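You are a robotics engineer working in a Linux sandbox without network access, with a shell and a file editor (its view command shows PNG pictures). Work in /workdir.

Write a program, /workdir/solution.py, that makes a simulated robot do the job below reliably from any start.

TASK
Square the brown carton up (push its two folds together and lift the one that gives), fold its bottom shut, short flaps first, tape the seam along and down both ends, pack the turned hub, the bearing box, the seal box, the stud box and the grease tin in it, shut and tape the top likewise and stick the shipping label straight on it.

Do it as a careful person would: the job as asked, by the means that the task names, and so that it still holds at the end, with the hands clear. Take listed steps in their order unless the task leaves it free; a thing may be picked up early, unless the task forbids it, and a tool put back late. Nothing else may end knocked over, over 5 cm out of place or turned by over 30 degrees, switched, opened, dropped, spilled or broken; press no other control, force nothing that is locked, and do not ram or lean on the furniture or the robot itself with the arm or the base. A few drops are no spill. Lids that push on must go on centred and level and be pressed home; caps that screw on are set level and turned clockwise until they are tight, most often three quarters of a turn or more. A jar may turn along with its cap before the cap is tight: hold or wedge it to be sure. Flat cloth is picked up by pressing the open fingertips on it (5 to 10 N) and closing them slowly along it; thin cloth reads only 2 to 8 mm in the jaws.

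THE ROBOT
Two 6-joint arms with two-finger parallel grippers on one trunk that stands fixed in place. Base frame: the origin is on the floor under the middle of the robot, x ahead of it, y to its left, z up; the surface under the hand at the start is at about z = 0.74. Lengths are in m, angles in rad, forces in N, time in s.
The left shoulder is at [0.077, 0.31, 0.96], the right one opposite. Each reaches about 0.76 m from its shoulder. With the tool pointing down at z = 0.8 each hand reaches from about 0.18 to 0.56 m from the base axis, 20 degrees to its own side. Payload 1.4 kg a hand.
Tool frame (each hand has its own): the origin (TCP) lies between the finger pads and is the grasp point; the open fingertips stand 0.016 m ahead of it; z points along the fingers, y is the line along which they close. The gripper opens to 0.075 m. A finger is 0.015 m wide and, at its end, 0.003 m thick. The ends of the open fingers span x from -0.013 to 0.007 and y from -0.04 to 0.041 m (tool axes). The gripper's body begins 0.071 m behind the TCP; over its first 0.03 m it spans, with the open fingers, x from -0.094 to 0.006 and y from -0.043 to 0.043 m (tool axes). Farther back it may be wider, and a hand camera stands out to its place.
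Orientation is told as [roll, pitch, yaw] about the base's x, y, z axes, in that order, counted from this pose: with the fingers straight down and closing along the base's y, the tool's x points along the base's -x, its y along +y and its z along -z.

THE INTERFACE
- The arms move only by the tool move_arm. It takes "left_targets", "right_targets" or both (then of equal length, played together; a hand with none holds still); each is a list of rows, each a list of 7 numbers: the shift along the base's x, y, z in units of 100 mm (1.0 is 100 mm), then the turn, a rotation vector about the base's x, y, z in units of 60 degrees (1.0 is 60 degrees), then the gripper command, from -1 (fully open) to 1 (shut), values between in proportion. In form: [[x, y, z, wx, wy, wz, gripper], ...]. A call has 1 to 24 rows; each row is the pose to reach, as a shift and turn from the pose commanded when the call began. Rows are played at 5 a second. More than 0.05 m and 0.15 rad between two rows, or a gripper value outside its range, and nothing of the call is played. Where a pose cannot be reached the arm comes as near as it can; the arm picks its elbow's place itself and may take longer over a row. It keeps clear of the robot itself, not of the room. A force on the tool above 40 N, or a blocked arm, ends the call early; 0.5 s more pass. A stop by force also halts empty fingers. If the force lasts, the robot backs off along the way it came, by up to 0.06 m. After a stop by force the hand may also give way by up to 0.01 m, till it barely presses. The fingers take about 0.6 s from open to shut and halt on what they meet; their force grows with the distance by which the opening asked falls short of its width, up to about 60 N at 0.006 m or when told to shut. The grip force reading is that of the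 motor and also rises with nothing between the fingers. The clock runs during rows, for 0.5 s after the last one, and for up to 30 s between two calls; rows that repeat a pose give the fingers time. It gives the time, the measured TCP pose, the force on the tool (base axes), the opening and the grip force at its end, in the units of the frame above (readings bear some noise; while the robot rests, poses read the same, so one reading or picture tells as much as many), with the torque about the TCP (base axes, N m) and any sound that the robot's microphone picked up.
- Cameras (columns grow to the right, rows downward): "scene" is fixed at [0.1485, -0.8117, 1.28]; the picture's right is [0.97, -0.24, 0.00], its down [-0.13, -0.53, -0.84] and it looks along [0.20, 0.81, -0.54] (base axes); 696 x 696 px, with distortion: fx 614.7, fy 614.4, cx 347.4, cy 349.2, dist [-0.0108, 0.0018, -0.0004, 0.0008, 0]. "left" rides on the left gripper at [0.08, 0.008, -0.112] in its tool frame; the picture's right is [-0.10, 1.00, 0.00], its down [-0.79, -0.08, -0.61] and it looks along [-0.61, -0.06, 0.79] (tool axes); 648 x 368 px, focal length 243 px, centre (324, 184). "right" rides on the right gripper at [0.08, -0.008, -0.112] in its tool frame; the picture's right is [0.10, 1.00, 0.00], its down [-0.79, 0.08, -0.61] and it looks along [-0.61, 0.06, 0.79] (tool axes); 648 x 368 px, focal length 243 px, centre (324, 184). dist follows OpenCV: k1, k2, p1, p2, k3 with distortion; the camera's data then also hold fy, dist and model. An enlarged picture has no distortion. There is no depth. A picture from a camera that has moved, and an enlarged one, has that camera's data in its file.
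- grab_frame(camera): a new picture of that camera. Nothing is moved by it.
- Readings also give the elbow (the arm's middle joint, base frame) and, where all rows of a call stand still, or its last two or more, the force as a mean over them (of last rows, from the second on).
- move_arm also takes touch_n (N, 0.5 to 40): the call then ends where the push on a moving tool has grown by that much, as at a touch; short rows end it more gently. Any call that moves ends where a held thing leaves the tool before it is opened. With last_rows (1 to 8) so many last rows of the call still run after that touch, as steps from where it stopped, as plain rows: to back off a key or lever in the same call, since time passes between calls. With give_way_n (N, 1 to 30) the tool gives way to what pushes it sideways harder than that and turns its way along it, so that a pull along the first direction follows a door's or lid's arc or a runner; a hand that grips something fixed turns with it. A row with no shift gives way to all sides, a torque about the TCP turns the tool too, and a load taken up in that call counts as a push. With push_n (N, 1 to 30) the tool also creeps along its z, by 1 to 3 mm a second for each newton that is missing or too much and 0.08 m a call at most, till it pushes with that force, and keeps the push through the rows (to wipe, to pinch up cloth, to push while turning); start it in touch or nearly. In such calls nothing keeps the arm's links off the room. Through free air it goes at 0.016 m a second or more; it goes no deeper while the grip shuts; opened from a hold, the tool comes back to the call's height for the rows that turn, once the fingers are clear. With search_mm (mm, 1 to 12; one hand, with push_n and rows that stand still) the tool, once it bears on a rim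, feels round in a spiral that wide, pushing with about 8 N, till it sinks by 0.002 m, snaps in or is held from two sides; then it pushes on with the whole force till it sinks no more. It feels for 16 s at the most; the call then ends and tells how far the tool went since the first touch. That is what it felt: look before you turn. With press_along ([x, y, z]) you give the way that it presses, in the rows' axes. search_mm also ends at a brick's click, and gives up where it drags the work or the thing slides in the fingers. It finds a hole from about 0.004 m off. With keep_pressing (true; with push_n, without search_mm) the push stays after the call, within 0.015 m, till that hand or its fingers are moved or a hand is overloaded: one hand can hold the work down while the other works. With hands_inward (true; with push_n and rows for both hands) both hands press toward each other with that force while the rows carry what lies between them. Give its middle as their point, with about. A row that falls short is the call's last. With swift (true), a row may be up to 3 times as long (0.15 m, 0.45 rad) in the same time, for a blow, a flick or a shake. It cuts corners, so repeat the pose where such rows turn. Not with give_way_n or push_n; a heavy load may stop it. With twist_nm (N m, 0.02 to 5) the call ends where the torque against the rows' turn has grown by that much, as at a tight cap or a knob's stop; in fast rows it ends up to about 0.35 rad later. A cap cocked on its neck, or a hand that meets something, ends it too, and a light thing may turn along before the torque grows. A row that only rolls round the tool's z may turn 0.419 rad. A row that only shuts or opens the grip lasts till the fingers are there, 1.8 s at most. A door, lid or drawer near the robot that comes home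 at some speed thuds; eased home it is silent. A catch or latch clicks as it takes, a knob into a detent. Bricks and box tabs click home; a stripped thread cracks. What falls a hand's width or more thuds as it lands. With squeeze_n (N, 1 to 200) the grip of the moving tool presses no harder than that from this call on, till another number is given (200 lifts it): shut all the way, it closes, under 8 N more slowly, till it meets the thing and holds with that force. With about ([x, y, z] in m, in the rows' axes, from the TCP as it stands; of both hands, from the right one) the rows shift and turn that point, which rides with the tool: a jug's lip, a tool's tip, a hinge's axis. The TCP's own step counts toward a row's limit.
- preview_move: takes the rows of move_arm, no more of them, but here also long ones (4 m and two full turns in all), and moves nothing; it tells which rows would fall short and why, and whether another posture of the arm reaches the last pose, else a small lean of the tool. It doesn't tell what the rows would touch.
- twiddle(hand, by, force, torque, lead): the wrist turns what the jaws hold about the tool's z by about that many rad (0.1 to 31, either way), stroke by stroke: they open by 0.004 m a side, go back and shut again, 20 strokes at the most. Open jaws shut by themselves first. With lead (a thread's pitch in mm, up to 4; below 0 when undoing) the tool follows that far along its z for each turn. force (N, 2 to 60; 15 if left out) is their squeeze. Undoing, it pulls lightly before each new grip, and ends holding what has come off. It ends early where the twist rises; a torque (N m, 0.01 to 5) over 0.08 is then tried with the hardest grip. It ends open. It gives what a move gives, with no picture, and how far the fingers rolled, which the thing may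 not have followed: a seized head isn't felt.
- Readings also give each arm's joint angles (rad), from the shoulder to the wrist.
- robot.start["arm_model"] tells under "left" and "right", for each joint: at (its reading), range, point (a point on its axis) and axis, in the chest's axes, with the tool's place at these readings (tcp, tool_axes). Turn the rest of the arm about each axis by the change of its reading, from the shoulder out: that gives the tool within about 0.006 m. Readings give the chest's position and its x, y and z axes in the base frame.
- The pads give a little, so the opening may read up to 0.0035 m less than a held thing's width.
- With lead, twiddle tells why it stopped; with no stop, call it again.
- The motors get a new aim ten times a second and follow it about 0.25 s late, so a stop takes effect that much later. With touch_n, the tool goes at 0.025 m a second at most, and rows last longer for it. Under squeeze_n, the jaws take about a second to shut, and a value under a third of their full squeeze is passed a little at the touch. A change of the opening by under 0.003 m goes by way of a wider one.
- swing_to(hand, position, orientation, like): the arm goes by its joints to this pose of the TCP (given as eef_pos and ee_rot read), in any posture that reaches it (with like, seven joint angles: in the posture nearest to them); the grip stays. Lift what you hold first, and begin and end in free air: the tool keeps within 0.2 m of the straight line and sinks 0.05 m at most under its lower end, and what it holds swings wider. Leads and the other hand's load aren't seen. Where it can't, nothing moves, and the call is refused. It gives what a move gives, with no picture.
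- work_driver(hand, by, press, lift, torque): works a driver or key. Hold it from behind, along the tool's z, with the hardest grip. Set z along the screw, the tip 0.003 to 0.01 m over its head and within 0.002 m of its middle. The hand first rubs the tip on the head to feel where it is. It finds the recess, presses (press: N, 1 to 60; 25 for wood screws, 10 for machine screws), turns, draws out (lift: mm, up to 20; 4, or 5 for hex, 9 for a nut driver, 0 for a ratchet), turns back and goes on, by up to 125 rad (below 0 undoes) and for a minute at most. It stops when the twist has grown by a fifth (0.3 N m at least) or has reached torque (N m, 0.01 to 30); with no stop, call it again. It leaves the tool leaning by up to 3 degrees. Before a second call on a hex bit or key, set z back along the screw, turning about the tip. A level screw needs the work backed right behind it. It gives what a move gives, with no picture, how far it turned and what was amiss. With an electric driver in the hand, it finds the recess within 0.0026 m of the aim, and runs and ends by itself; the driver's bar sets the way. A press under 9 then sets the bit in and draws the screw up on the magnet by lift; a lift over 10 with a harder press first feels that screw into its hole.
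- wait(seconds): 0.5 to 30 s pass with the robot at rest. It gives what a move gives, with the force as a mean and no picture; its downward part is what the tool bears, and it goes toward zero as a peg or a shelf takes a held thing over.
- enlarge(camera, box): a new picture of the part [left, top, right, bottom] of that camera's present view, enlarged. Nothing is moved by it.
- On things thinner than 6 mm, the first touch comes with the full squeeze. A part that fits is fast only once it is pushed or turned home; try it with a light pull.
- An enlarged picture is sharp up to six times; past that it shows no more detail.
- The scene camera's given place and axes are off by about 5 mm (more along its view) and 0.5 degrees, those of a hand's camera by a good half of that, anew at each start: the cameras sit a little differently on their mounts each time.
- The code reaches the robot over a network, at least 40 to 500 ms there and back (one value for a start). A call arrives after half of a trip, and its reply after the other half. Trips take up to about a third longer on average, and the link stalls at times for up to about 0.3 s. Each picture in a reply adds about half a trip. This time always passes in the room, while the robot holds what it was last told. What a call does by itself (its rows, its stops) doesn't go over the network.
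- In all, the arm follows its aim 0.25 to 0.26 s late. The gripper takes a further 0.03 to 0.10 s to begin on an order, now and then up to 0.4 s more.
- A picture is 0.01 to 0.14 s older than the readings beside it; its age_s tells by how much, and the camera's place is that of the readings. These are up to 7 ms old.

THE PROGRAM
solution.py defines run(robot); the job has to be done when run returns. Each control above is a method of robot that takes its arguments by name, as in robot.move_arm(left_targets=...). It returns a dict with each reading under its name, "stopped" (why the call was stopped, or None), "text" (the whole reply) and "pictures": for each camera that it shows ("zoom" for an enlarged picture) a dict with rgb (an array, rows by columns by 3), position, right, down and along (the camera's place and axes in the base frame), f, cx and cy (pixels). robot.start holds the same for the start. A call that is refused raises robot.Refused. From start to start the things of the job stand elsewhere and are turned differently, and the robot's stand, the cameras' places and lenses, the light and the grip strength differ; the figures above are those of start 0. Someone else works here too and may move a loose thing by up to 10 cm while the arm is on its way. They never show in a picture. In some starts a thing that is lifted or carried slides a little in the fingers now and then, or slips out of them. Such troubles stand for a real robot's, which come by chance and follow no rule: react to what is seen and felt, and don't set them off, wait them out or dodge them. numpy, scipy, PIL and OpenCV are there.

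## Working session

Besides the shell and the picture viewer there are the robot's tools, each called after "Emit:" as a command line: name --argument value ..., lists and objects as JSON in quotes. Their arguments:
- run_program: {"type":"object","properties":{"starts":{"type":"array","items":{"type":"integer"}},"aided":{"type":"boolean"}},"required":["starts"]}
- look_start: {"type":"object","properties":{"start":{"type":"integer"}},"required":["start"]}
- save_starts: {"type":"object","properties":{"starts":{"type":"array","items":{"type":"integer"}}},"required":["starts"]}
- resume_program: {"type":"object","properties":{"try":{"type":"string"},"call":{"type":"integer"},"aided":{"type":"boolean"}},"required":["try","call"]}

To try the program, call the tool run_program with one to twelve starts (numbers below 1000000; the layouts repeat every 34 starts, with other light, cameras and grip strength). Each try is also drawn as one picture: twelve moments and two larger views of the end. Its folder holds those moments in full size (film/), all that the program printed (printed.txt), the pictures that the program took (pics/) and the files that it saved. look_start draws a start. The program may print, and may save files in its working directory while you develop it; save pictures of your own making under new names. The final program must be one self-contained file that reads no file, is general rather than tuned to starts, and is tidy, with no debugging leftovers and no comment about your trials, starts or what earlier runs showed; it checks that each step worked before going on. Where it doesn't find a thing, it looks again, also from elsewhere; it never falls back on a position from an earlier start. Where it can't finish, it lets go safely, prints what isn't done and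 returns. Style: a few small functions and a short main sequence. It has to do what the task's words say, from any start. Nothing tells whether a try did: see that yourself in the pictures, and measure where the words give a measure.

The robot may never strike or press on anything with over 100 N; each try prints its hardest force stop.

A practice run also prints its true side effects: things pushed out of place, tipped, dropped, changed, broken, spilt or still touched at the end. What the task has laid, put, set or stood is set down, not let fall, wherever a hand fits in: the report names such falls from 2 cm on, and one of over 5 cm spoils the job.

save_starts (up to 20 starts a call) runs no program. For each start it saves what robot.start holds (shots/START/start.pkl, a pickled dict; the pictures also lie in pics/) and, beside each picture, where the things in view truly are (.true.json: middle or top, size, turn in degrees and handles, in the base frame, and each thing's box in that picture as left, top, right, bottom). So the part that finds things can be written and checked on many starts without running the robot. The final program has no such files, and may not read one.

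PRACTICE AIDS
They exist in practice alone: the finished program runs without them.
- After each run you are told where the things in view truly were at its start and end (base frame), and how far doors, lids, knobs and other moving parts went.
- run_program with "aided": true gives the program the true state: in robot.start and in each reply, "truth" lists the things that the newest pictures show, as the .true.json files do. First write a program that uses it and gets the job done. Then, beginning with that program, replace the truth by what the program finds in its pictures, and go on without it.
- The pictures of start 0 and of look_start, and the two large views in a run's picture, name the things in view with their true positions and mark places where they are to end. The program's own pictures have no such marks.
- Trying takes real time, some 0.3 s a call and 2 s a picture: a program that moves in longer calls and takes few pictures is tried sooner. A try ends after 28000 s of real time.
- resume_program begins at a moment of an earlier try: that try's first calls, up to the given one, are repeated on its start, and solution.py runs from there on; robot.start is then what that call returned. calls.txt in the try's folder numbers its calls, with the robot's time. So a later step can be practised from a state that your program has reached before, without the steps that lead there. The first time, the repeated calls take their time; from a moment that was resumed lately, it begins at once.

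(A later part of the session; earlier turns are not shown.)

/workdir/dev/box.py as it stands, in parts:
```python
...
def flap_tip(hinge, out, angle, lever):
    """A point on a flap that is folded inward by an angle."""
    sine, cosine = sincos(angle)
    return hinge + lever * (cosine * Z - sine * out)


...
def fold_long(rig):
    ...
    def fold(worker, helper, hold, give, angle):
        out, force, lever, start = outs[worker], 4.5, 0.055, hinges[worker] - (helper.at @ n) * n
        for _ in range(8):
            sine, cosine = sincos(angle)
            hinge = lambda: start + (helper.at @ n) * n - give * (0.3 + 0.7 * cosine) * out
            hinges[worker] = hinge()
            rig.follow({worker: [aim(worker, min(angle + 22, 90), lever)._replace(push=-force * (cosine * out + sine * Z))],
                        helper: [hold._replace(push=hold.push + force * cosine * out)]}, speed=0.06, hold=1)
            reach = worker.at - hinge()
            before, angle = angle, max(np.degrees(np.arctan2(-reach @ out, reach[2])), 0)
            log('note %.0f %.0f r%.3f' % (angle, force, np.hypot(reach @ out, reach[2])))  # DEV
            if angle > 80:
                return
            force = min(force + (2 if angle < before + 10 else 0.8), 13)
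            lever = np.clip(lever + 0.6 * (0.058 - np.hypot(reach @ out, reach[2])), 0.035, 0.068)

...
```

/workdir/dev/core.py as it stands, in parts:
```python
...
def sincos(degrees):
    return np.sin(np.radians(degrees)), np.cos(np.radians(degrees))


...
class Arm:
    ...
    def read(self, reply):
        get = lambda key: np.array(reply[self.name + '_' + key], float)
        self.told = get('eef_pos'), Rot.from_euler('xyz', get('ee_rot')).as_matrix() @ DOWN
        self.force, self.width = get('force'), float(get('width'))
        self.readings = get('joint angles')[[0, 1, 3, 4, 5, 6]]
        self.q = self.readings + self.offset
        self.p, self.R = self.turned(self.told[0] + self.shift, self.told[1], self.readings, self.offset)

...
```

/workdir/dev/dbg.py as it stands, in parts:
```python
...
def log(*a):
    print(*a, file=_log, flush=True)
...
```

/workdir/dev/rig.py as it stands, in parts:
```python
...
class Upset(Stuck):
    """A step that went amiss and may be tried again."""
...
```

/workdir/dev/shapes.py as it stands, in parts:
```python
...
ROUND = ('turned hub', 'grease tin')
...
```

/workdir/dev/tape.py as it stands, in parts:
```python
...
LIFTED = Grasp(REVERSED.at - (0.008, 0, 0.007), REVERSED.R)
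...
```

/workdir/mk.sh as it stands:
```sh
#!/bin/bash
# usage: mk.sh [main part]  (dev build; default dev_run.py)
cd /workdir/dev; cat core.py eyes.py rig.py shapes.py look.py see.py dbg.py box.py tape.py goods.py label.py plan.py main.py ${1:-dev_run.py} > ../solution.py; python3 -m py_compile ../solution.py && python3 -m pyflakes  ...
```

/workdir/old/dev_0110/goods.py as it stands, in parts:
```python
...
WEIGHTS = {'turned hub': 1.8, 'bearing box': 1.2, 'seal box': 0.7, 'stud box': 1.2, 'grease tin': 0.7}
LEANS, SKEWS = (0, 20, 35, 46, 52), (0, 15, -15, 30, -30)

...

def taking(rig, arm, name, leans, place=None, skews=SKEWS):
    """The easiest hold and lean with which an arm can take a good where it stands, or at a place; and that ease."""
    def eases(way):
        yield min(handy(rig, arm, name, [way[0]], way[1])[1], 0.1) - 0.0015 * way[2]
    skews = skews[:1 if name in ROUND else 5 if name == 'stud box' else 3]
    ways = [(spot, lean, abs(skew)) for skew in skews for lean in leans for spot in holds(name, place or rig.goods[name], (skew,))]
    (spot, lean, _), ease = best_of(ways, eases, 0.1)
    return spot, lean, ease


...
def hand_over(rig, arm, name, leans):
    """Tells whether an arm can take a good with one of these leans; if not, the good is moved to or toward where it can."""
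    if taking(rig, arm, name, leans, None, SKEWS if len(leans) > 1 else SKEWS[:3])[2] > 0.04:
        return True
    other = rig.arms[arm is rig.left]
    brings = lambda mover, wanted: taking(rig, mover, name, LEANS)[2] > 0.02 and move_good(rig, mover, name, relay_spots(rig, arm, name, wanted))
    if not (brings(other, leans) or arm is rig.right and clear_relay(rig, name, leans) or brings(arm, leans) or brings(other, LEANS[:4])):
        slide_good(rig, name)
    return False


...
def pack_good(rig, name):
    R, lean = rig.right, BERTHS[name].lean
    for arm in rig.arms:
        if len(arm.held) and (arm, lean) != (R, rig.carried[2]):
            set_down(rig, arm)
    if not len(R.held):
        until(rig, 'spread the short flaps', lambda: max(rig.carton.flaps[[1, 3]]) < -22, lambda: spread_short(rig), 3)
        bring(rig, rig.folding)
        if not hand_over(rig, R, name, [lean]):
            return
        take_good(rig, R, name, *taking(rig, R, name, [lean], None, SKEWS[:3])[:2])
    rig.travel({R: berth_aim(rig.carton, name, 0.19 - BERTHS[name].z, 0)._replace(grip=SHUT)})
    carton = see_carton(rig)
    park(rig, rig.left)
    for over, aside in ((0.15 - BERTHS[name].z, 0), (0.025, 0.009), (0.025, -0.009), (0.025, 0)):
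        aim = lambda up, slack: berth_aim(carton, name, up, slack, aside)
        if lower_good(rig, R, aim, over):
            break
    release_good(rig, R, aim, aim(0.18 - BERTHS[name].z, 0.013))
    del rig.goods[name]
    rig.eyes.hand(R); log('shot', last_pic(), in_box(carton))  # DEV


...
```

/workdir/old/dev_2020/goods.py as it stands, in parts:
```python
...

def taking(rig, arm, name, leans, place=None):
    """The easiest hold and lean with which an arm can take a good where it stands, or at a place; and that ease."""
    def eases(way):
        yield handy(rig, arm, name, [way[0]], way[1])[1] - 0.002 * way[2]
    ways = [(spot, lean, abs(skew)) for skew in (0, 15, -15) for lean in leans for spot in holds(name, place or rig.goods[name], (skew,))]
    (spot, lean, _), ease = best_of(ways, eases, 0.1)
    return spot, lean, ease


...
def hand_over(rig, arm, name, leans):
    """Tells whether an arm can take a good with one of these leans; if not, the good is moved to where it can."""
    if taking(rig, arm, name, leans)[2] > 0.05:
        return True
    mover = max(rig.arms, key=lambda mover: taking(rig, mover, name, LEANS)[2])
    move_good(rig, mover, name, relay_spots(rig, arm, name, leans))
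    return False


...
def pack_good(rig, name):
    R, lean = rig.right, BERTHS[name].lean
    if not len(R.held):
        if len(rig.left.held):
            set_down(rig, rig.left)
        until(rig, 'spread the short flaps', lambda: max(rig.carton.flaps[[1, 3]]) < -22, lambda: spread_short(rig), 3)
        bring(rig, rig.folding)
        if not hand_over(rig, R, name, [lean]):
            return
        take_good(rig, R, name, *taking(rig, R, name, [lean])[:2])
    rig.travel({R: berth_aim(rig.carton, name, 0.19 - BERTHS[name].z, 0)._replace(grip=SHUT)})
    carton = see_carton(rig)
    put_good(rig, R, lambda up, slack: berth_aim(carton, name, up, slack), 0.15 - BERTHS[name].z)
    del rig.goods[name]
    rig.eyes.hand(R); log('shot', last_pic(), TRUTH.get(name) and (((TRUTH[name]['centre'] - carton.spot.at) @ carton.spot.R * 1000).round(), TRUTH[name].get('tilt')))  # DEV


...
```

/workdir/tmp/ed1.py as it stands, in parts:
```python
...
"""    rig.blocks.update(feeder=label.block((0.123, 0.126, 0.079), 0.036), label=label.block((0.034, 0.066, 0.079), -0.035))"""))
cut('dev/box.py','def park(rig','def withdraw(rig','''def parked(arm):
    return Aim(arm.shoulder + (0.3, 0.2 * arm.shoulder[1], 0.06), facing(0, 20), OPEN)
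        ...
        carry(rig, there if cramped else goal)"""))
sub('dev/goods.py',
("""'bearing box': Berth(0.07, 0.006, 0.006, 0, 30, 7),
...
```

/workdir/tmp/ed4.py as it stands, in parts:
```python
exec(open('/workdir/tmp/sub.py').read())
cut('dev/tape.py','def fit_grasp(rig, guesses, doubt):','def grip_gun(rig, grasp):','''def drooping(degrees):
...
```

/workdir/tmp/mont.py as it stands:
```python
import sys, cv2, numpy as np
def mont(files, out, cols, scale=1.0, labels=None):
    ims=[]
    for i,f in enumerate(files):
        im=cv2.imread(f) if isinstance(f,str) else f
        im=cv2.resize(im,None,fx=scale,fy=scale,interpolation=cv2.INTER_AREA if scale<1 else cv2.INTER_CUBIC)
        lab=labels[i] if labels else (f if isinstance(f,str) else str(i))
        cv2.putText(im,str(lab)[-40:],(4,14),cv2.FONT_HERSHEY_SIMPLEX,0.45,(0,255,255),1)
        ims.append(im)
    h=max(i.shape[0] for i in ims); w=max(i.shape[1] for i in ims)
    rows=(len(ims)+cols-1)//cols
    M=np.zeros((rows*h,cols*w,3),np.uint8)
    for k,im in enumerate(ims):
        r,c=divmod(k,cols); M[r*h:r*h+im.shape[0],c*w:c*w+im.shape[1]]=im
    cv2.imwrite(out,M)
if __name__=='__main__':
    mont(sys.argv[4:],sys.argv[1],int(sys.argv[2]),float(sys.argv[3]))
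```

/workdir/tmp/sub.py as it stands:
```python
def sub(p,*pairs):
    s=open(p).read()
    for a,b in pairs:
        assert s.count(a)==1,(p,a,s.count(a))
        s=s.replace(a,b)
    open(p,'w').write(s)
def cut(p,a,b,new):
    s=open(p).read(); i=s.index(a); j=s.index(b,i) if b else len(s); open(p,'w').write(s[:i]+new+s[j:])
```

```bash
cd /workdir && grep -n -B12 -m1 "held up" runs/067_start206/trace.txt | cut -c1-150; ls runs/067_start206/pics | sed -n '150,190p' | grep png | tr '\n' ' '; sed -n '/move left turned hub/,/grip turned hub/p' runs/067_start210/trace.txt | cut -c1-130 | head -60
```

```text
78-L t97 at 558,74,772 e 6,-4,4 d -1,-1,0 F 1,-3,6 w0.2 c48/7 
79-shot 078 slid 
80-L t100 at 550,78,819 e -1,1,-9 d 0,1,0 F 4,-2,0 w0.2 c6/1 
81-find [ 0.561  0.07  89.156] score 0.75 q 0.52
82-# stud box 0.561,0.070,89 err 8,3,1
83-move left stud box 46 0.06
84-L t102 at 544,97,819 e -2,0,-4 d 0,0,0 F 2,-1,0 w71.8 c5/1 
85-find [ 0.561  0.07  88.621] score 0.78 q 0.34
86-# stud box 0.561,0.070,89 err 8,3,1
87-L t104 at 566,60,784 e -1,0,1 d 0,0,0 F -1,0,0 w71.8 c4/0 
88-L t105 at 574,56,775 e 8,-4,22 d -1,-2,0 F -3,2,5 w71.7 c22/2 
89-L t106 at 574,55,773 e 8,-5,21 d -1,-2,0 F -9,3,11 w71.4 c39/3 
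90:note move the stud box aside the left hand is held up
move left turned hub 0 0.1
L t118 at 480,61,830 e 1,-2,2 d 0,0,0 F -5,2,0 w66.3 c7/5 
find [ 0.48   0.059 -8.043] score 0.86 q 0.39
find [ 0.464  0.008 -7.552] score 0.65 q 0.06
find [ 0.47   0.027 -7.324] score 0.62 q 0.06
find [ 0.372  0.072 -7.341] score 0.48 q 0.03
L t121 at 304,218,1049 e 4,-2,-1 d 0,0,0 F 2,-1,2 w75.1 c10/5 
R t123 at 282,-518,1042 e 2,2,2 d 0,-1,0 F -2,1,-2 w75.1 c11/3 
R t128 at 380,-421,1012 e 0,-1,2 d 0,0,0 F 0,1,0 w75.1 c13/3 
L t130 at 419,163,1011 e -1,3,1 d 0,0,0 F -3,0,-1 w75.1 c10/6 
R t134 at 319,-300,990 e -1,0,0 d 0,0,0 F -1,-1,0 w75.1 c10/2 
L t137 at 330,20,1008 e 0,0,-2 d 0,1,0 F -1,2,-1 w75.1 c18/6 
L t140 at 301,300,1060 e 1,0,0 d 0,0,0 F -1,1,-2 w75.1 c11/6 
R t142 at 320,-59,1029 e 0,1,-1 d 0,0,0 F -2,-2,-2 w75.1 c5/3 
R t146 at 359,-491,1057 e -1,-1,-3 d 0,1,0 F 2,0,2 w75.1 c11/2 
L t148 at 381,198,1061 e 1,-2,1 d 0,0,0 F 1,0,1 w75.1 c16/6 
carton q 0.97
## 121 0.470,-0.343,-62 w2 [ 1  0  0 -1] err 6,1,-0 
find [ 0.481  0.062 -7.706] score 0.97 q 0.82
# turned h 0.481,0.062,-8 err 5,-4,0
R t151 at 362,-363,1020 e 2,-3,0 d 0,0,0 F 3,-1,2 w75.1 c11/3 
L t154 at 478,63,827 e 0,0,-1 d 0,0,0 F -4,2,0 w66.9 c9/5 
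L t156 at 481,62,792 e 1,0,3 d 0,0,0 F 2,-1,0 w66.9 c8/5 
L t156 at 480,62,789 e -1,0,0 d 0,0,0 F -2,1,0 w66.9 c7/6 
L t157 at 483,61,760 e 2,-1,1 d 0,0,0 F 2,0,1 w66.9 c8/5 
L t158 at 477,63,752 e -3,1,-6 d 1,1,0 F 3,-1,0 w66.9 c9/6 
L t159 at 478,63,755 e -3,1,-4 d 0,0,0 F 1,0,0 w66.9 c11/7 
L t160 at 482,60,760 e 2,-2,1 d -1,-1,0 F -1,1,0 w66.9 c8/6 
L t162 at 482,61,759 e 2,-1,1 d -1,-1,0 F 2,0,0 w0.1 c9/6 
grip turned hub 0.0001
move left turned hub 0 0.1
L t169 at 479,64,819 e -2,1,-9 d 1,1,0 F 4,-1,0 w67.2 c14/7 
R t170 at 362,-363,1020 e 2,-3,0 d 0,0,0 F 0,0,0 w75.1 c11/3 
find [ 0.563  0.091 -6.214] score 0.80 q 0.39
find [ 0.526  0.033 -7.331] score 0.63 q 0.06
find [ 0.544  0.073 -8.067] score 0.67 q 0.15
find [ 0.391  0.099 -6.939] score 0.48 q 0.11
L t173 at 304,220,1048 e 4,0,-2 d 0,0,0 F 2,-1,1 w74.9 c10/5 
R t175 at 280,-518,1039 e 0,2,-1 d 0,0,0 F 0,0,0 w75.1 c10/3 
R t180 at 380,-421,1010 e 0,-1,0 d 0,0,0 F 0,0,-2 w75.1 c12/3 
L t182 at 420,162,1011 e 0,2,1 d 0,0,0 F 1,0,1 w74.9 c9/6 
R t186 at 320,-300,990 e 0,0,0 d 0,0,0 F 1,0,1 w75.1 c9/2 
L t189 at 329,21,1010 e -1,1,0 d 0,0,0 F 2,-2,1 w74.9 c18/6 
L t192 at 302,299,1061 e 2,-1,1 d 0,0,0 F 1,-2,2 w74.9 c12/5 
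R t194 at 318,-60,1027 e -2,0,-3 d 0,0,0 F -2,-2,-1 w75.1 c5/3 
R t198 at 358,-490,1059 e -2,0,-1 d 0,1,0 F 2,-1,1 w75.1 c11/3 
L t200 at 379,199,1061 e -1,-1,1 d 0,0,0 F 0,0,0 w74.9 c15/6 
carton q 0.97
## 165 0.470,-0.343,-62 w2 [ 1  0  1 -2] err 6,1,-0 
find [ 0.562  0.085 -7.231] score 0.89 q 0.87
# turned h 0.562,0.085,-7 err 6,-2,-0
note move the turned hub aside the turned hub has been moved
L t202 at 379,198,1061 e 0,-1,0 d 0,0,0 F 1,0,-1 w74.9 c16/6 
R t203 at 358,-490,1058 e 0,0,-1 d 0,1,0 F 1,0,0 w75.1 c11/2 
carton q 0.94
## 170 0.469,-0.344,-62 w2 [ 0  0  1 -2] err 6,-1,-0 
move left bearing box 52 0.08
R t207 at 361,-361,1019 e 1,-1,-1 d 0,0,0 F 1,0,1 w75.1 c9/3 
L t210 at 545,-150,830 e -1,0,6 d 0,0,0 F -2,4,0 w74.9 c23/5 
find [ 0.593 -0.169  0.445] score 0.68 q 0.69
```

```bash
cd /workdir && cat tmp/g4.py; sed -n 12,40p tmp/off.py
```

```text
exec(open('tmp/off.py').read())
import multiprocessing as mp
def one(i):
    global log, take_good, set_down, slide_good, see_carton, until
    out=[]; log=lambda *a: None
    rig=layout(i); t=time.time()
    st,zones=pickle.load(open('tmp/plan_%d.pkl'%i,'rb')); rest,rig.opening,rig.folding,rig.taping=[Spot(*s) for s in st]; zones=[Block(*z) for z in zones]
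    note_gun(rig,rest)
    def take_good(rig,arm,name,spot,lean):
        rig.cur=name; out.append('%s%s%d%s'%(name[:2],arm.name[0].upper(),lean,'' if name in ROUND else 's%d'%wrap(spot.heading-rig.goods[name].heading,90)))
    def set_down(rig,arm,place=None): note_good(rig,rig.cur,place); out[-1]+='>%d,%d'%tuple(place.at[:2]*100)
    def slide_good(rig,name):
        (arm,faced,goal),ease=slide_way(rig,name); out.append('%sSLIDE%s l%d e%.2f>%d,%d'%(name[:2],arm.name[0],np.degrees(np.arccos(-faced[2,2])),ease,*goal.at[:2]*100))
        if ease<0: raise Stuck(name)
        note_good(rig,name,goal)
    try:
        stow(rig,zones); out.append('| %.0fs |'%(time.time()-t)); t=time.time()
        note_carton(rig,both_ends_up(rig.folding)[1].bent((1,3),-30))
        for name in BERTHS:
            for k in range(5):
                if hand_over(rig,rig.right,name,[BERTHS[name].lean]): break
            else: out.append('FAIL')
            del rig.goods[name], rig.blocks[name]
    except Stuck as e: out.append('STUCK %s'%e)
    return '%d %.2f %s %.0fs'%(i,rig.low[0],' '.join(out),time.time()-t)
if __name__=='__main__':
    with mp.Pool(2) as p:
        for r in p.imap(one,list(map(int,sys.argv[1:])) or range(34)): print(r,flush=True)
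    if _m: KNOWN[int(_d.split('start')[1])%34]=[float(x) for x in (_m[-1][0]+' '+_m[-1][1]).split()]
for _i,_v in KNOWN.items(): EDGES[_i]=_v[0]
def truth(i):
    T={}
    for c in ('scene','left','right'): T.update({v['name']:v for v in json.load(open('/workdir/shots/%d/pics/000_%s.true.json'%(i,c)))['things']})
    for d in glob.glob('/workdir/runs/047_start%d/survey.pkl'%(i+34)): T.update(pickle.load(open(d,'rb'))[2])
    return T
def layout(i):
    st=pickle.load(open('/workdir/shots/%d/start.pkl'%i,'rb'))
    class Rb: start=st
    rig=Rig(Rb); T=truth(i); rig.goods={}; e=EDGES[i]
    if 'brown carton' in T: c=T['brown carton']; base=Spot(c['centre'],c['yaw'])
    else:
        c=T['brown carton back wall']['centre']; base=Spot((c[0],c[1]+.15),-90)
    note_carton(rig,flat_carton(base))
    g=T.get('red tape gun'); note_gun(rig,Spot(g['centre'],g['yaw']) if g else Spot((base.at[0]+.04,base.at[1]-.39),5)); rig.gun_home=rig.gun
    l=T['shipping label']; note_label(rig,Spot(l['centre'],wrap(l['yaw']+90,180)))
    for k in GOODS:
        if k in T: note_good(rig,k,Spot(T[k]['centre'],T[k]['yaw']))
    rig.low,rig.high=vec(e,-.95),vec(e+(.34 if i==0 else .38 if i==10 else .42),.35)
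    if i in KNOWN: rig.high=vec(*KNOWN[i][2:])
    rig.blocks['table'] = Block(vec(rig.low[0] + 0.4, 0, TABLE - 0.1), np.eye(3), vec(0.4, 1, 0.1))
    rig.blocks['leaflet'] = Block(vec(rig.high[0] + 0.145, 0, TABLE + 0.1), turn(Y, 20), vec(0.1, 1, 0.18))
    return rig
```

```bash
cd /workdir && cp dev/goods.py tmp/goods_bak.py && cat > tmp/e.py <<'E'
exec(open('/workdir/tmp/sub.py').read())
sub('dev/goods.py',
("(0, 15, -15, 30, -30)","(0, 15, -15)"),
("def taking(rig, arm, name, leans, place=None, skews=SKEWS):","def taking(rig, arm, name, leans, place=None):"),
("""    skews = skews[:1 if name in ROUND else 5 if name == 'stud box' else 3]
    ways = [(spot, lean, abs(skew)) for skew in skews for lean""","""    ways = [(spot, lean, abs(skew)) for skew in SKEWS[:1 if name in ROUND else 3] for lean"""),
("taking(rig, arm, name, leans, None, SKEWS if len(leans) > 1 else SKEWS[:3])[2]","taking(rig, arm, name, leans)[2]"),
("taking(rig, R, name, [lean], None, SKEWS[:3])[:2]","taking(rig, R, name, [lean])[:2]"))
E
python3 tmp/e.py; time OMP_NUM_THREADS=1 python3 tmp/g4.py 2>&1 | cut -c1-200
```

```text
0 0.22 tuL0>37,18 | 0s | tuL0>35,4 stL0s0>27,2 grL0>27,2 0s
1 0.22 stL0s0>37,22 | 0s | stL0s0>29,2 grL0>29,2 0s
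2 0.37 beL20s0>43,28 stSLIDEl l24 e0.07>52,7 stL0s0>41,10 | 1s | tuL35>41,2 tuR35>41,-37 beL35s0>41,2 seL35s0>41,2 grR35>41,-37 3s
3 0.32 grL0>37,18 tuL0>37,8 stL52s0>53,28 | 0s | beL0s0>39,6 seL35s0>39,4 stL35s0>37,4 grL0>37,4 1s
4 0.27 beL0s0>35,20 tuL20>41,12 stSLIDEr l25 e0.02>61,-15 stR46s-15>31,-3 stL0s0>45,22 | 2s | tuL0>41,0 stL0s0>34,2 grL35>34,2 1s
5 0.32 beL0s0>37,24 seL0s0>47,26 stL20s0>57,22 | 0s | beL0s0>39,6 seL0s0>39,6 stL35s0>37,4 grL0>37,4 1s
6 0.32 stL0s0>37,22 tuL0>45,28 beR20s0>39,2 beL0s0>55,22 | 0s | seL0s0>51,8 tuL0>37,4 beL0s0>39,6 stL0s0>37,4 grL0>37,4 1s
7 0.27 beL0s0>39,12 stL0s0>43,28 | 0s | tuL0>34,4 stL0s0>34,4 grL0>35,4 0s
8 0.32 tuL0>37,16 grL20>49,22 | 0s | tuL0>37,4 seL20s0>37,4 stL0s0>37,4 grL0>37,4 1s
9 0.22 beL0s0>27,20 | 0s | tuL0>27,2 seL0s0>27,4 stL0s0>27,2 1s
10 0.32 grL0>37,20 tuL35>37,10 beL20s0>47,24 | 0s | beL0s0>39,6 seL35s0>39,4 stL0s0>37,4 grL0>37,4 1s
11 0.22 beL0s0>27,12 | 0s | tuL0>29,2 stL35s0>29,4 grL0>29,2 1s
12 0.27 tuL0>41,26 beL0s0>31,12 stL35s0>51,20 | 0s | tuL0>31,2 beL0s0>34,4 stL0s0>34,4 grL0>35,4 1s
13 0.22 beL0s0>27,20 | 0s | tuL0>29,2 seL0s0>41,6 stL0s0>29,2 grL0>29,2 1s
14 0.22 beL0s0>39,16 stL20s0>43,26 | 0s | tuL0>29,2 stL20s0>29,4 grL0>29,2 0s
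15 0.32 stL0s0>51,32 beL0s0>51,14 | 0s | tuL0>37,4 beL0s0>39,6 seL0s0>39,6 stL0s0>37,4 grL0>37,4 1s
16 0.22 stL0s0>35,12 | 0s | seL20s0>31,4 grL0>29,2 1s
17 0.36 beL0s0>41,20 stL20s0>41,10 | 0s | tuL52>51,6 tuR35>41,-37 stL0s0>41,30 beL0s0>43,6 seL0s0>43,6 stL0s0>43,6 stR20s0>41,-39 grL0>43,4 5s
18 0.32 beL20s0>37,24 seL35s0>45,18 | 0s | grL0>53,24 tuL0>37,4 beL0s0>39,6 seL0s0>39,6 stL35s-15>37,4 grL0>37,4 1s
19 0.22 stL35s15>35,20 tuL46>35,12 | 0s | stL0s0>27,2 grL0>27,2 0s
20 0.32 beL0s0>37,14 grL0>37,28 stR35s0>39,2 stL0s0>47,12 | 0s | tuL35>39,2 seL0s0>39,4 stL0s0>39,2 grL0>39,2 1s
21 0.22 beL0s0>35,26 tuL0>43,32 | 0s | tuL0>27,2 beL0s0>27,2 stL0s0>29,2 grL0>29,2 0s
22 0.32 beL0s0>37,20 stL20s0>47,20 tuL0>49,12 | 0s | tuL0>39,0 stL0s0>39,2 grL46>39,2 1s
23 0.27 beL0s0>31,14 | 0s | tuL0>35,4 stL0s0>34,4 grL0>35,4 0s
24 0.32 beL20s0>37,20 stSLIDEl l25 e0.07>45,2 | 1s | seL0s0>43,28 stL0s0>51,22 tuL0>39,2 seL0s0>39,2 stL0s0>39,2 grL0>39,2 1s
25 0.27 grL0>35,26 stL0s0>45,16 | 0s | tuL0>34,4 beL35s0>34,4 stL0s0>34,4 grL0>34,4 1s
26 0.27 | 0s | beL0s0>35,34 tuL0>34,4 beL0s0>34,4 seL0s0>34,4 stL35s0>34,4 grL0>34,4 1s
27 0.27 beL0s0>37,22 seL0s0>34,10 tuL0>47,24 | 0s | seL0s0>49,10 tuL0>35,4 stL0s0>34,4 grL0>35,4 1s
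28 0.32 stSLIDEl l24 e0.07>48,5 stL20s0>37,16 beR46s15>43,0 beL0s0>37,34 | 1s | grL0>51,24 tuL20>37,4 beL0s0>39,6 seL0s0>39,6 stL0s0>37,4 grL0>37,4 1s
29 0.27 stL35s0>35,36 | 0s | tuL52>34,-29 seL0s0>34,2 stL0s0>34,2 grL0>34,2 1s
30 0.27 | 0s | tuL0>31,2 seL0s0>34,2 stL0s0>34,2 grL0>34,2 1s
31 0.32 tuR35>57,2 tuL35>37,34 | 1s | beL0s0>47,34 tuL0>37,4 beL0s0>37,6 seL0s0>37,6 stR35s0>51,-37 grR52>49,-35 3s
32 0.27 seL0s0>39,28 | 0s | tuL20>35,4 seL0s0>34,4 stL0s0>34,4 grL0>35,4 1s
33 0.27 beL0s0>31,20 | 0s | tuL0>34,4 stL0s0>34,4 grL0>34,4 0s
real	0m21.717s
user	0m39.760s
sys	0m0.330s
```

```bash
cd /workdir && sed -n '/^## 729/,/^shot 744/p' runs/067_start233/trace.txt | cut -c1-120; python3 tmp/mont.py tmp/m1.png 2 0.7 runs/067_start233/pics/{727,744}_zoom.png; grep -h -c . /dev/null; python3 - <<'E'
import glob,re
for d in sorted(glob.glob('/workdir/runs/06[3-7]_*')):
    L=open(d+'/trace.txt').read().split('\n'); cur=[]; step=''
    for l in L:
        if l.startswith('====='): step=l.split()[1]
        m=re.match(r'note (\d+) (\d+) r0\.(\d+)',l)
        if m: cur.append('%s/%d'%(m[1],int(m[3])))
        if l.startswith('shot') and 'folded' in l:
            print(d[14:17],d[23:],step,' '.join(cur),'=',*re.findall(r'[bf]%sf=(\d+)'%('t' if '2' in step else 'b'),l)); cur=[]
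E
```

```text
## 729 0.461,-0.188,-45 w92 [-1 37  8  1] err 6,-2,-1 bbf=90 fbf=90 lbf=90 ltf=85 lw=87 rbf=90 rtf=86
L t1071 at 527,-120,898 e -3,-1,4 d 0,0,0 F 0,0,0 w0.0 c15/1 
R t1071 at 387,-263,863 e -1,0,2 d 0,0,0 F -1,-1,1 w0.1 c3/0 
L t1072 at 529,-118,894 e 0,1,0 d 0,0,0 F -1,1,1 w0.0 c15/1 
R t1072 at 388,-263,862 e 0,0,0 d 0,0,0 F -1,0,1 w0.1 c3/1 
L t1074 at 518,-131,885 e 6,6,-6 d 0,0,0 F 3,2,0 w0.0 c26/3 
R t1074 at 405,-245,863 e -1,0,2 d 1,0,0 F -2,-2,2 w0.1 c7/3 
L t1076 at 513,-142,884 e 24,19,-1 d 1,-2,3 F 3,7,0 w0.0 c65/9 
R t1076 at 405,-245,863 e 0,0,2 d 1,0,0 F -5,-4,1 w0.1 c16/5 
note 0 4 r0.047
L t1077 at 510,-148,892 e 18,10,-1 d 0,-2,2 F 7,4,1 w0.0 c70/11 
R t1077 at 405,-244,863 e 0,1,2 d 1,0,0 F -6,-5,0 w0.1 c24/7 
note 4 6 r0.056
L t1078 at 479,-174,899 e -10,-14,6 d -3,0,-3 F 8,0,2 w0.0 c52/8 
R t1078 at 406,-244,864 e 0,2,2 d 1,0,0 F -4,-4,-1 w0.1 c31/9 
note 36 8 r0.077
L t1081 at 423,-185,832 e -53,-19,-32 d 1,8,-6 F 1,-2,1 w0.0 c14/3 
R t1081 at 417,-240,871 e 12,5,9 d 2,-4,1 F -1,-1,0 w0.1 c15/4 
note 93 9 r0.105
L t1083 at 410,-156,780 e -13,29,-52 d 7,5,1 F 2,-3,4 w0.0 c39/8 
R t1083 at 386,-264,895 e -1,0,0 d 0,0,0 F -3,1,0 w0.1 c5/1 
R t1085 at 419,-236,889 e 2,-2,2 d 1,-1,0 F -4,-3,-1 w0.1 c20/5 
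L t1085 at 406,-156,780 e -17,29,-52 d 7,6,2 F 5,1,4 w0.0 c42/8 
note 23 4 r0.058
R t1087 at 437,-228,872 e 9,-6,-4 d 0,-2,0 F 0,-4,0 w0.1 c19/4 
L t1087 at 404,-152,780 e -18,33,-52 d 8,7,2 F 3,3,4 w0.0 c43/7 
note 49 5 r0.053
R t1088 at 448,-230,855 e 0,-10,0 d -1,0,0 F -6,-6,4 w0.1 c24/5 
L t1088 at 410,-148,780 e -13,38,-51 d 8,6,3 F 4,3,6 w0.0 c46/7 
note 65 6 r0.045
R t1090 at 464,-226,842 e -4,-12,2 d -1,0,0 F -6,-6,7 w0.1 c28/3 
L t1090 at 417,-143,781 e -6,42,-51 d 9,5,4 F 3,3,4 w0.0 c48/8 
note 83 7 r0.047
shot 744 folded bbf=90 btf=7 fbf=90 ftf=35 lbf=90 ltf=124 lw=89 rtf=86
0
063 139 long 13/66 24/61 41/60 65/58 85/56 25/60 44/64 62/67 79/64 86/57 = 90 86
063 144 long 20/66 36/63 50/64 76/62 90/60 25/59 44/62 60/65 76/62 85/59 = 90 90
063 144 long2 3/49 18/67 41/65 71/66 90/64 26/60 46/63 60/65 70/61 80/59 = 83 90
064 171 long 17/54 39/56 64/61 88/64 24/61 44/64 60/65 79/64 87/52 = 90 90
064 175 long 14/71 32/67 45/67 63/64 85/62 28/63 46/68 59/67 69/63 77/59 83/57 = 90 78
064 175 long 78/64 84/59 63/62 81/60 = 90 82
064 181 long 12/59 27/60 42/59 65/58 84/57 24/63 42/65 58/67 75/64 83/57 = 90 84
064 181 long2 6/56 14/58 32/60 52/62 83/67 22/61 40/64 55/65 69/62 81/59 = 81 90
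064 183 long 16/68 36/66 52/65 77/62 87/57 26/61 46/65 63/67 79/63 86/56 = 90 84
064 185 long 12/56 33/54 55/54 86/62 26/59 42/61 57/63 73/60 86/59 = 90 90
064 188 long 13/65 29/62 45/62 63/60 84/59 25/62 44/65 59/67 73/63 82/58 = 90 85
064 189 long 11/66 24/62 35/64 47/62 74/59 85/57 26/60 47/64 64/66 80/63 87/56 = 90 86
064 190 long 5/44 23/58 43/56 86/100 26/59 29/56 62/63 84/62 26/61 45/65 63/67 80/64 = 90 82
064 193 long 9/60 25/56 48/53 85/69 22/60 42/62 57/63 66/61 67/61 68/62 68/62 68/61 = 90 67
064 193 long 76/51 85/53 59/59 75/57 84/55 = 90 90
065 204 long 14/67 28/64 42/64 63/62 85/60 26/60 44/64 60/63 73/60 83/57 = 90 82
065 204 long2 5/59 13/60 33/63 55/62 85/68 24/59 46/62 62/63 77/60 83/57 = 83 90
065 211 long 11/71 27/65 40/64 63/60 83/58 28/61 48/66 65/66 80/62 85/57 = 90 85
065 212 long 21/54 42/56 69/62 87/62 27/61 46/63 63/65 81/62 = 90 80
065 229 long 13/62 32/59 49/59 69/58 87/58 25/60 46/63 63/65 80/62 89/57 = 90 89
065 229 long2 3/52 8/53 27/59 54/61 87/78 24/59 47/63 63/64 77/61 78/60 78/60 78/60 78/60 = 74 90
065 229 long2 78/63 86/59 66/59 86/57 = 86 90
067 210 long 13/58 29/58 43/58 64/58 86/58 24/62 43/65 59/66 74/62 85/53 = 90 90
067 221 long 10/61 22/58 40/56 74/63 86/66 25/60 45/63 60/64 77/62 86/56 = 90 90
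067 230 long 14/68 28/65 36/74 68/65 87/63 26/63 44/66 57/66 69/62 84/61 = 90 86
067 233 long 9/52 24/57 48/56 94/108 28/55 38/48 41/49 56/65 74/63 82/60 29/60 47/64 63/65 79/62 85/54 = 90 90
067 233 long2 0/47 4/56 36/77 93/105 23/58 49/53 65/45 83/47 = 7 35
067 233 long2 45/49 54/50 80/67 24/58 46/62 63/63 72/60 79/58 83/55 = 86 90
067 234 long 16/72 34/68 49/67 75/63 84/60 24/59 46/63 64/66 82/63 = 90 80
067 234 long2 1/57 11/65 39/65 66/66 86/63 24/59 43/61 59/64 73/60 82/59 = 81 90
067 235 long 16/72 32/69 42/67 61/63 82/60 27/60 47/64 63/67 79/64 86/59 = 90 88
067 235 long 69/59 82/59 67/58 88/55 = 90 90
067 235 long2 0/53 4/55 20/61 45/63 83/75 23/59 42/61 58/63 64/60 71/59 73/58 74/58 73/59 = 70 90
067 235 long2 73/57 81/57 62/63 78/59 86/58 = 88 90
067 236 long 12/63 28/59 52/55 74/55 87/56 24/61 44/63 60/64 78/62 86/53 = 90 90
067 237 long 8/53 24/56 46/54 78/69 87/70 26/60 45/62 64/64 72/61 72/61 72/61 73/61 73/61 = 90 71
067 237 long 76/60 83/59 65/58 84/56 = 90 88
067 237 long2 1/46 10/54 32/58 69/84 115/94 34/71 46/57 56/47 67/44 78/38 91/36 =
067 237 long2 56/50 68/51 85/55 25/61 43/63 60/64 75/61 83/58 = 86 90
067 237 tape2 79/64 85/59 37/79 61/65 79/57 87/52 = 90 90
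```

View /workdir/tmp/m1.png

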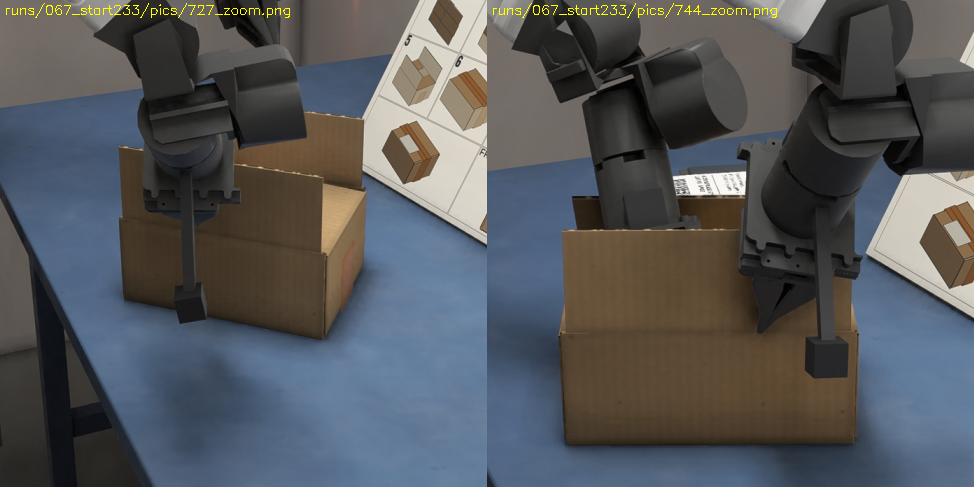

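```bash
cd /workdir && cat > tmp/e.py <<'E'
exec(open('/workdir/tmp/sub.py').read())
sub('dev/box.py',
("""            sine, cosine = sincos(angle)
            hinge = lambda: start + (helper.at @ n) * n - give * (0.3 + 0.7 * cosine) * out
""","""            sine, cosine = sincos(min(angle + 14, 90))
            hinge = lambda: start + (helper.at @ n) * n - give * (0.3 + 0.7 * sincos(angle)[1]) * out
"""),
("""            before, angle = angle, max(np.degrees(np.arctan2(-reach @ out, reach[2])), 0)
            log('note %.0f %.0f r%.3f' % (angle, force, np.hypot(reach @ out, reach[2])))  # DEV
            if angle > 80:
""","""            before, angle, radius = angle, max(np.degrees(np.arctan2(-reach @ out, reach[2])), 0), np.hypot(reach @ out, reach[2])
            log('note %.0f %.0f r%.3f' % (angle, force, radius))  # DEV
            if radius > 0.088:
                raise Upset('the finger has slipped off the flap')
            if angle > 80:
"""),
("""lever + 0.6 * (0.058 - np.hypot(reach @ out, reach[2])), 0.035, 0.068)""","""lever + 0.6 * (0.058 - radius), 0.035, 0.06)"""))
E
python3 tmp/e.py; ./mk.sh; cat dev/label.py; sed -n '/===== label/,$p' runs/067_start234/trace.txt | grep -E '^(#|=====|note|carry|label|shot)' | cut -c1-220; tail -n 12 runs/067_start234/printed.txt
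```

```text
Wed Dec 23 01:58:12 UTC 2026


def pinch_aim(label, z, style, back=0.0, width=0.0):
    """The aim for jaws over and under the label's near end."""
    faced = facing(label.heading + style[0], *style[1:])
    return Aim(label(-0.035, 0, z) - back * unit(faced[:, 2] * (1, 1, 0)), faced, jaws(width))


def label_style(rig, carton):
    """How the left hand can both take the label and lay it on the carton, and how easy that is."""
    L, berth = rig.left, carton.spot.moved(0, LABEL_BERTH)
    near, shut = rig.others(('label', 'feeder', 'carton')), carton.bent(range(4), 90).hull()

    def eases(style):
        yield from (rig.ease(L, pinch_aim(rig.label, LABEL_HEIGHT + up, style, back, 0.03), near + [shut]) for up, back in ((0, 0), (0, 0.035), (0.07, 0.03)))
        yield from (rig.ease(L, pinch_aim(berth, carton.rim + 0.006, style, back), near) for back in (0, 0.04))
    return best_of([(off, lean, roll) for off in (0, -15, 15, -30) for lean in (75, 68, 82) for roll in (-90, 90)], eases, 0.1)


def take_label(rig):
    """Pinch the end that juts out and peel the label off its feeder."""
    L, before = rig.left, rig.label
    park(rig, rig.right)
    rig.travel({L: Aim(before(-0.06, 0, 0.17), facing(heading(before.at - L.shoulder), 35), OPEN)})
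    label = see_label(rig, before)
    rig.pinch, ease = label_style(rig, rig.carton)
    log('note pinch', rig.pinch, ease)  # DEV
    aim = lambda up, *how: pinch_aim(label, LABEL_HEIGHT + up, rig.pinch, *how)
    rig.travel({L: aim(0.015, 0.035, 0.03)})
    for back in (0.028, 0):
        rig.follow({L: [aim(0, back, 0.03)]}, speed=0.05)
        rig.settle(L)
    rig.go(L, grip=SHUT, hold=3)
    L.work_with(FINGERTIP, NO_LOAD, [(0, 0, z, 0.035) for z in (0.04, 0.08)])
    rig.follow({L: [aim(0.07, 0.035)]}, speed=0.04)


def lay_label(rig):
    """Lay the label on the far long flap, pin it with the right hand and draw the left one out from under it."""
    L, R = rig.arms
    aim = lambda up, *how: pinch_aim(berth, top + up, rig.pinch, *how)
    top, berth = rig.carton.rim + 0.003, rig.carton.spot.moved(0, LABEL_BERTH)
    watch = Aim(berth(0.07, 0, top + 0.11), facing(berth.heading + 150, 15), SHUT)
    goal = berth = arrive(rig, {L: aim(0.07), R: watch}).spot.moved(0, LABEL_BERTH)
    rig.follow({L: [aim(0.052)]}, speed=0.1)
    rig.settle(L)
    seen = see_held_label(rig, berth, top + 0.052)
    berth = Spot(goal.at - (seen(-0.035) - berth(-0.035)), 2 * goal.heading - seen.heading)
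    for up in (0.045, 0.025, 0.012, 0.004):
        rig.follow({L: [aim(up)]}, speed=0.04)
        rig.settle(L, within=0.002, tries=1)
    rig.follow({R: [Aim(goal(0.025, 0, top + 0.02))]}, speed=0.1)
    rig.settle(R, within=0.002)
    rig.follow({R: [Aim(goal(0.025, 0, top), push=-7 * Z)]}, speed=0.04, hold=2)
    L.work_with(FINGERTIP)
    rig.follow({L: [aim(0.007, 0, 0.008)]}, hold=2)
    rig.follow({L: [aim(0.007, 0.045, 0.008)]}, speed=0.03)
    rig.follow({L: [aim(0.06, 0.07, 0.008)], R: [Aim(goal(0.025, 0, top + 0.02))]}, speed=0.1)
    park(rig, L)


def inspect_label(rig):
    way = heading(rig.carton.spot.at - rig.right.shoulder)
    rig.travel({rig.right: Aim(Spot(rig.carton.spot(0, LABEL_BERTH), way)(-0.04, 0, rig.carton.rim + 0.11), facing(way, 12), SHUT)})
    return see_laid_label(rig)


def smooth_label(rig, label):
    """Stroke the label down from its middle to both ends, along its middle and along its edges."""
    R = rig.right
    faced = facing(heading(label.at - R.shoulder), 25)
    for v in (0, -0.021, 0.021):
        for way in (-1, 1):
            aim = lambda u, up, press=0: Aim(label(u * way, v, rig.carton.rim + 0.003 + up), faced, SHUT, -press * Z)
            rig.follow({R: [aim(0, 0.015)]}, speed=0.1)
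            rig.settle(R, within=0.003)
            rig.follow({R: [aim(0, 0, 8), aim(0.02, 0, 8), aim(0.05, 0, 8), aim(0.05, 0.015)]}, speed=0.04)


def stick_label(rig):
    def lay():
        if not len(rig.left.held):
            bring(rig, station)
            take_label(rig)
        lay_label(rig)
        done.add('laid')

    def smooth():
        smooth_label(rig, inspect_label(rig))
        done.add('smoothed')
    done, station = set(), labelling_station(rig)[0]
    until(rig, 'lay the label on the carton', lambda: 'laid' in done, lay, 4)
    until(rig, 'smooth the label down', lambda: 'smoothed' in done, smooth, 3)
    askew = inspect_label(rig).heading - rig.carton.spot.heading
    if abs(askew) > 8:
        raise Stuck(f'the label is {abs(askew):.0f} degrees askew')
===== label t=1214.80 cpu 65 01:29:50
# shipping 0.576,0.166,-89 err 8,6,1
note pinch (0, 75, -90) 0.1
## 866 0.456,-0.203,-42 w91 [81 90 79 90] err 5,-4,0 bbf=90 btf=90 fbf=90 ftf=90 lbf=90 ltf=90 lw=88 rtf=90
note held label q0.71 [-3.  1.  0.] -0.9
# shipping 0.480,-0.171,-133 err 6,-3,0
## 888 0.458,-0.204,-43 w92 [82 90 80 90] err 5,-3,-1 bbf=90 btf=90 fbf=90 ftf=90 lbf=90 ltf=90 lw=88 rtf=90
note laid label q0.91 [-3. -5.  0.] 0.1 {'name': 'shipping label', 'centre': [0.477, -0.177, 0.835], 'size': [0.064, 0.1, 0.0], 'yaw': -132.0, 'tilt': 0, 'foot_top_z': [0.834, 0.835]} -42.0
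## 910 0.469,-0.194,-42 w92 [82 90 80 90] err 4,-3,-1 bbf=90 btf=90 fbf=90 ftf=90 lbf=90 ltf=90 lw=88 rtf=90
note laid label q0.91 [-2. -5.  0.] -0.2 {'name': 'shipping label', 'centre': [0.488, -0.167, 0.835], 'size': [0.064, 0.1, 0.0], 'yaw': -132.0, 'tilt': 0, 'foot_top_z': [0.834, 0.835]} -41.0
===== home t=1319.40 cpu 68 01:31:32
# red tape 0.362,-0.724,20 err -4,-6,-0
# red tape 0.486,-0.472,10 err -1,-3,0
===== park t=1339.80 cpu 68 01:31:47
===== end t=1346.80 cpu 68 01:31:51
```

```bash
cd /workdir && sed -n '/===== long2/,/===== label/p' runs/067_start237/trace.txt | grep -E '^(##|=====|note|carry|shot)' | cut -c1-170
```

```text
===== long2 t=1009.10 cpu 55 01:26:25
carry [(0, 55, 0), (76.98019596988496, 70, -45)] 0.08
## 655 0.410,-0.172,-74 w92 [-1 88 -1 85] err 9,-5,-1 bbf=90 fbf=90 lbf=90 ltf=85 lw=88 rbf=90 rtf=86
shot 660 down bbf=90 fbf=90 lbf=90 ltf=85 lw=88 rbf=90 rtf=86
## 664 0.459,-0.168,-45 w92 [-3 86  0 85] err 8,-7,-1 bbf=90 fbf=90 lbf=90 ltf=85 lw=88 rbf=90 rtf=86
## 669 0.460,-0.167,-44 w93 [-2 86 -1 85] err 8,-6,-0 bbf=90 ltf=85 rbf=90 rtf=86
note 1 4 r0.046
note 10 6 r0.054
note 32 8 r0.058
note 69 9 r0.084
note 115 10 r0.094
note 34 4 r0.071
note 46 5 r0.057
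note 56 6 r0.047
note 67 8 r0.044
note 78 9 r0.038
note 91 10 r0.036
shot 689 folded bbf=90 btf=-4 fbf=90 lbf=90 ltf=141 lw=88 rtf=86
## 693 0.482,-0.104,-33 w90 [ 0 90 47 90] err 9,-7,-0 bbf=90 ftf=34 ltf=87 lw=88 rbf=90 rtf=86
carry [(-37.512308525327356, 60, 0), (82.48769147467266, 70, 0)] -0.06
## 699 0.481,-0.103,-33 w91 [ 0 90 47 90] err 7,-7,0 bbf=90 fbf=90 lbf=90 ltf=87 lw=88 rbf=90 rtf=86
shot 707 down bbf=90 fbf=90 lbf=90 ltf=87 lw=89 rbf=90 rtf=86
## 711 0.465,-0.160,-48 w92 [-2 93 32 90] err 7,-7,-1 bbf=90 fbf=90 lbf=90 ltf=87 lw=88 rbf=90 rtf=86
## 716 0.465,-0.160,-48 w92 [-2 93 33 90] err 7,-6,-1 bbf=90 ftf=34 ltf=87 lw=88 rtf=86
note 56 4 r0.050
note 68 5 r0.051
note 85 6 r0.055
note 25 4 r0.061
note 43 5 r0.063
note 60 6 r0.064
note 75 7 r0.061
note 83 8 r0.058
shot 731 folded bbf=90 btf=86 fbf=90 ftf=90 ltf=90 rtf=90
## 735 0.465,-0.160,-48 w92 [48 90 52 90] err 7,-7,-1 btf=49 fbf=90 ftf=53 ltf=88 lw=88 rtf=88
===== tape2 t=1164.80 cpu 63 01:28:44
note tape the seam the tape gun has slid in the hand
## 754 0.466,-0.154,-48 w92 [ 0 90 56 90] err 3,-2,-1 
## 770 0.465,-0.160,-48 w92 [ 2 90 53 90] err 7,-7,-1 bbf=90 btf=49 ftf=53 ltf=88 lw=88 rtf=88
note 79 4 r0.064
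note 85 5 r0.059
note 37 4 r0.079
note 61 5 r0.065
note 79 6 r0.057
note 87 7 r0.052
shot 784 folded bbf=90 btf=90 fbf=90 ftf=90 ltf=90 rtf=90
## 788 0.459,-0.161,-46 w92 [52 90 53 90] err 7,-8,-0 bbf=90 btf=53 fbf=90 ftf=53 ltf=88 lw=88 rtf=88
## 806 0.459,-0.161,-46 w91 [52 89 53 90] err 7,-7,-0 btf=53 ftf=53 lbf=90 ltf=88 lw=88 rtf=88
## 814 0.458,-0.162,-46 w91 [90 90 83 90] err 7,-9,-0 bbf=90 btf=90 ftf=90 lbf=90 ltf=90 lw=88
shot 831 half bbf=90 btf=90 ftf=90 lbf=90 ltf=90 lw=88
shot 843 steady btf=90 fbf=90 ftf=90 lbf=90 ltf=90 lw=88 rtf=90
shot 852 finish btf=90 fbf=90 ftf=90 lbf=90 ltf=90 lw=88 rtf=90
## 863 0.459,-0.161,-46 w91 [87 90 88 90] err 7,-8,-0 btf=90 fbf=90 ftf=90 lbf=90 ltf=90 lw=88 rtf=90
## 881 0.460,-0.161,-46 w92 [86 90 88 90] err 8,-7,-0 btf=90 ftf=90 lbf=90 ltf=90 lw=88 rtf=90
shot 884_right
note tape [22 23 23 23 23 23 23 23 23 24]
note tape [18 17 17]
note tape [16 14 14]
===== label t=1424.70 cpu 70 01:32:56
```

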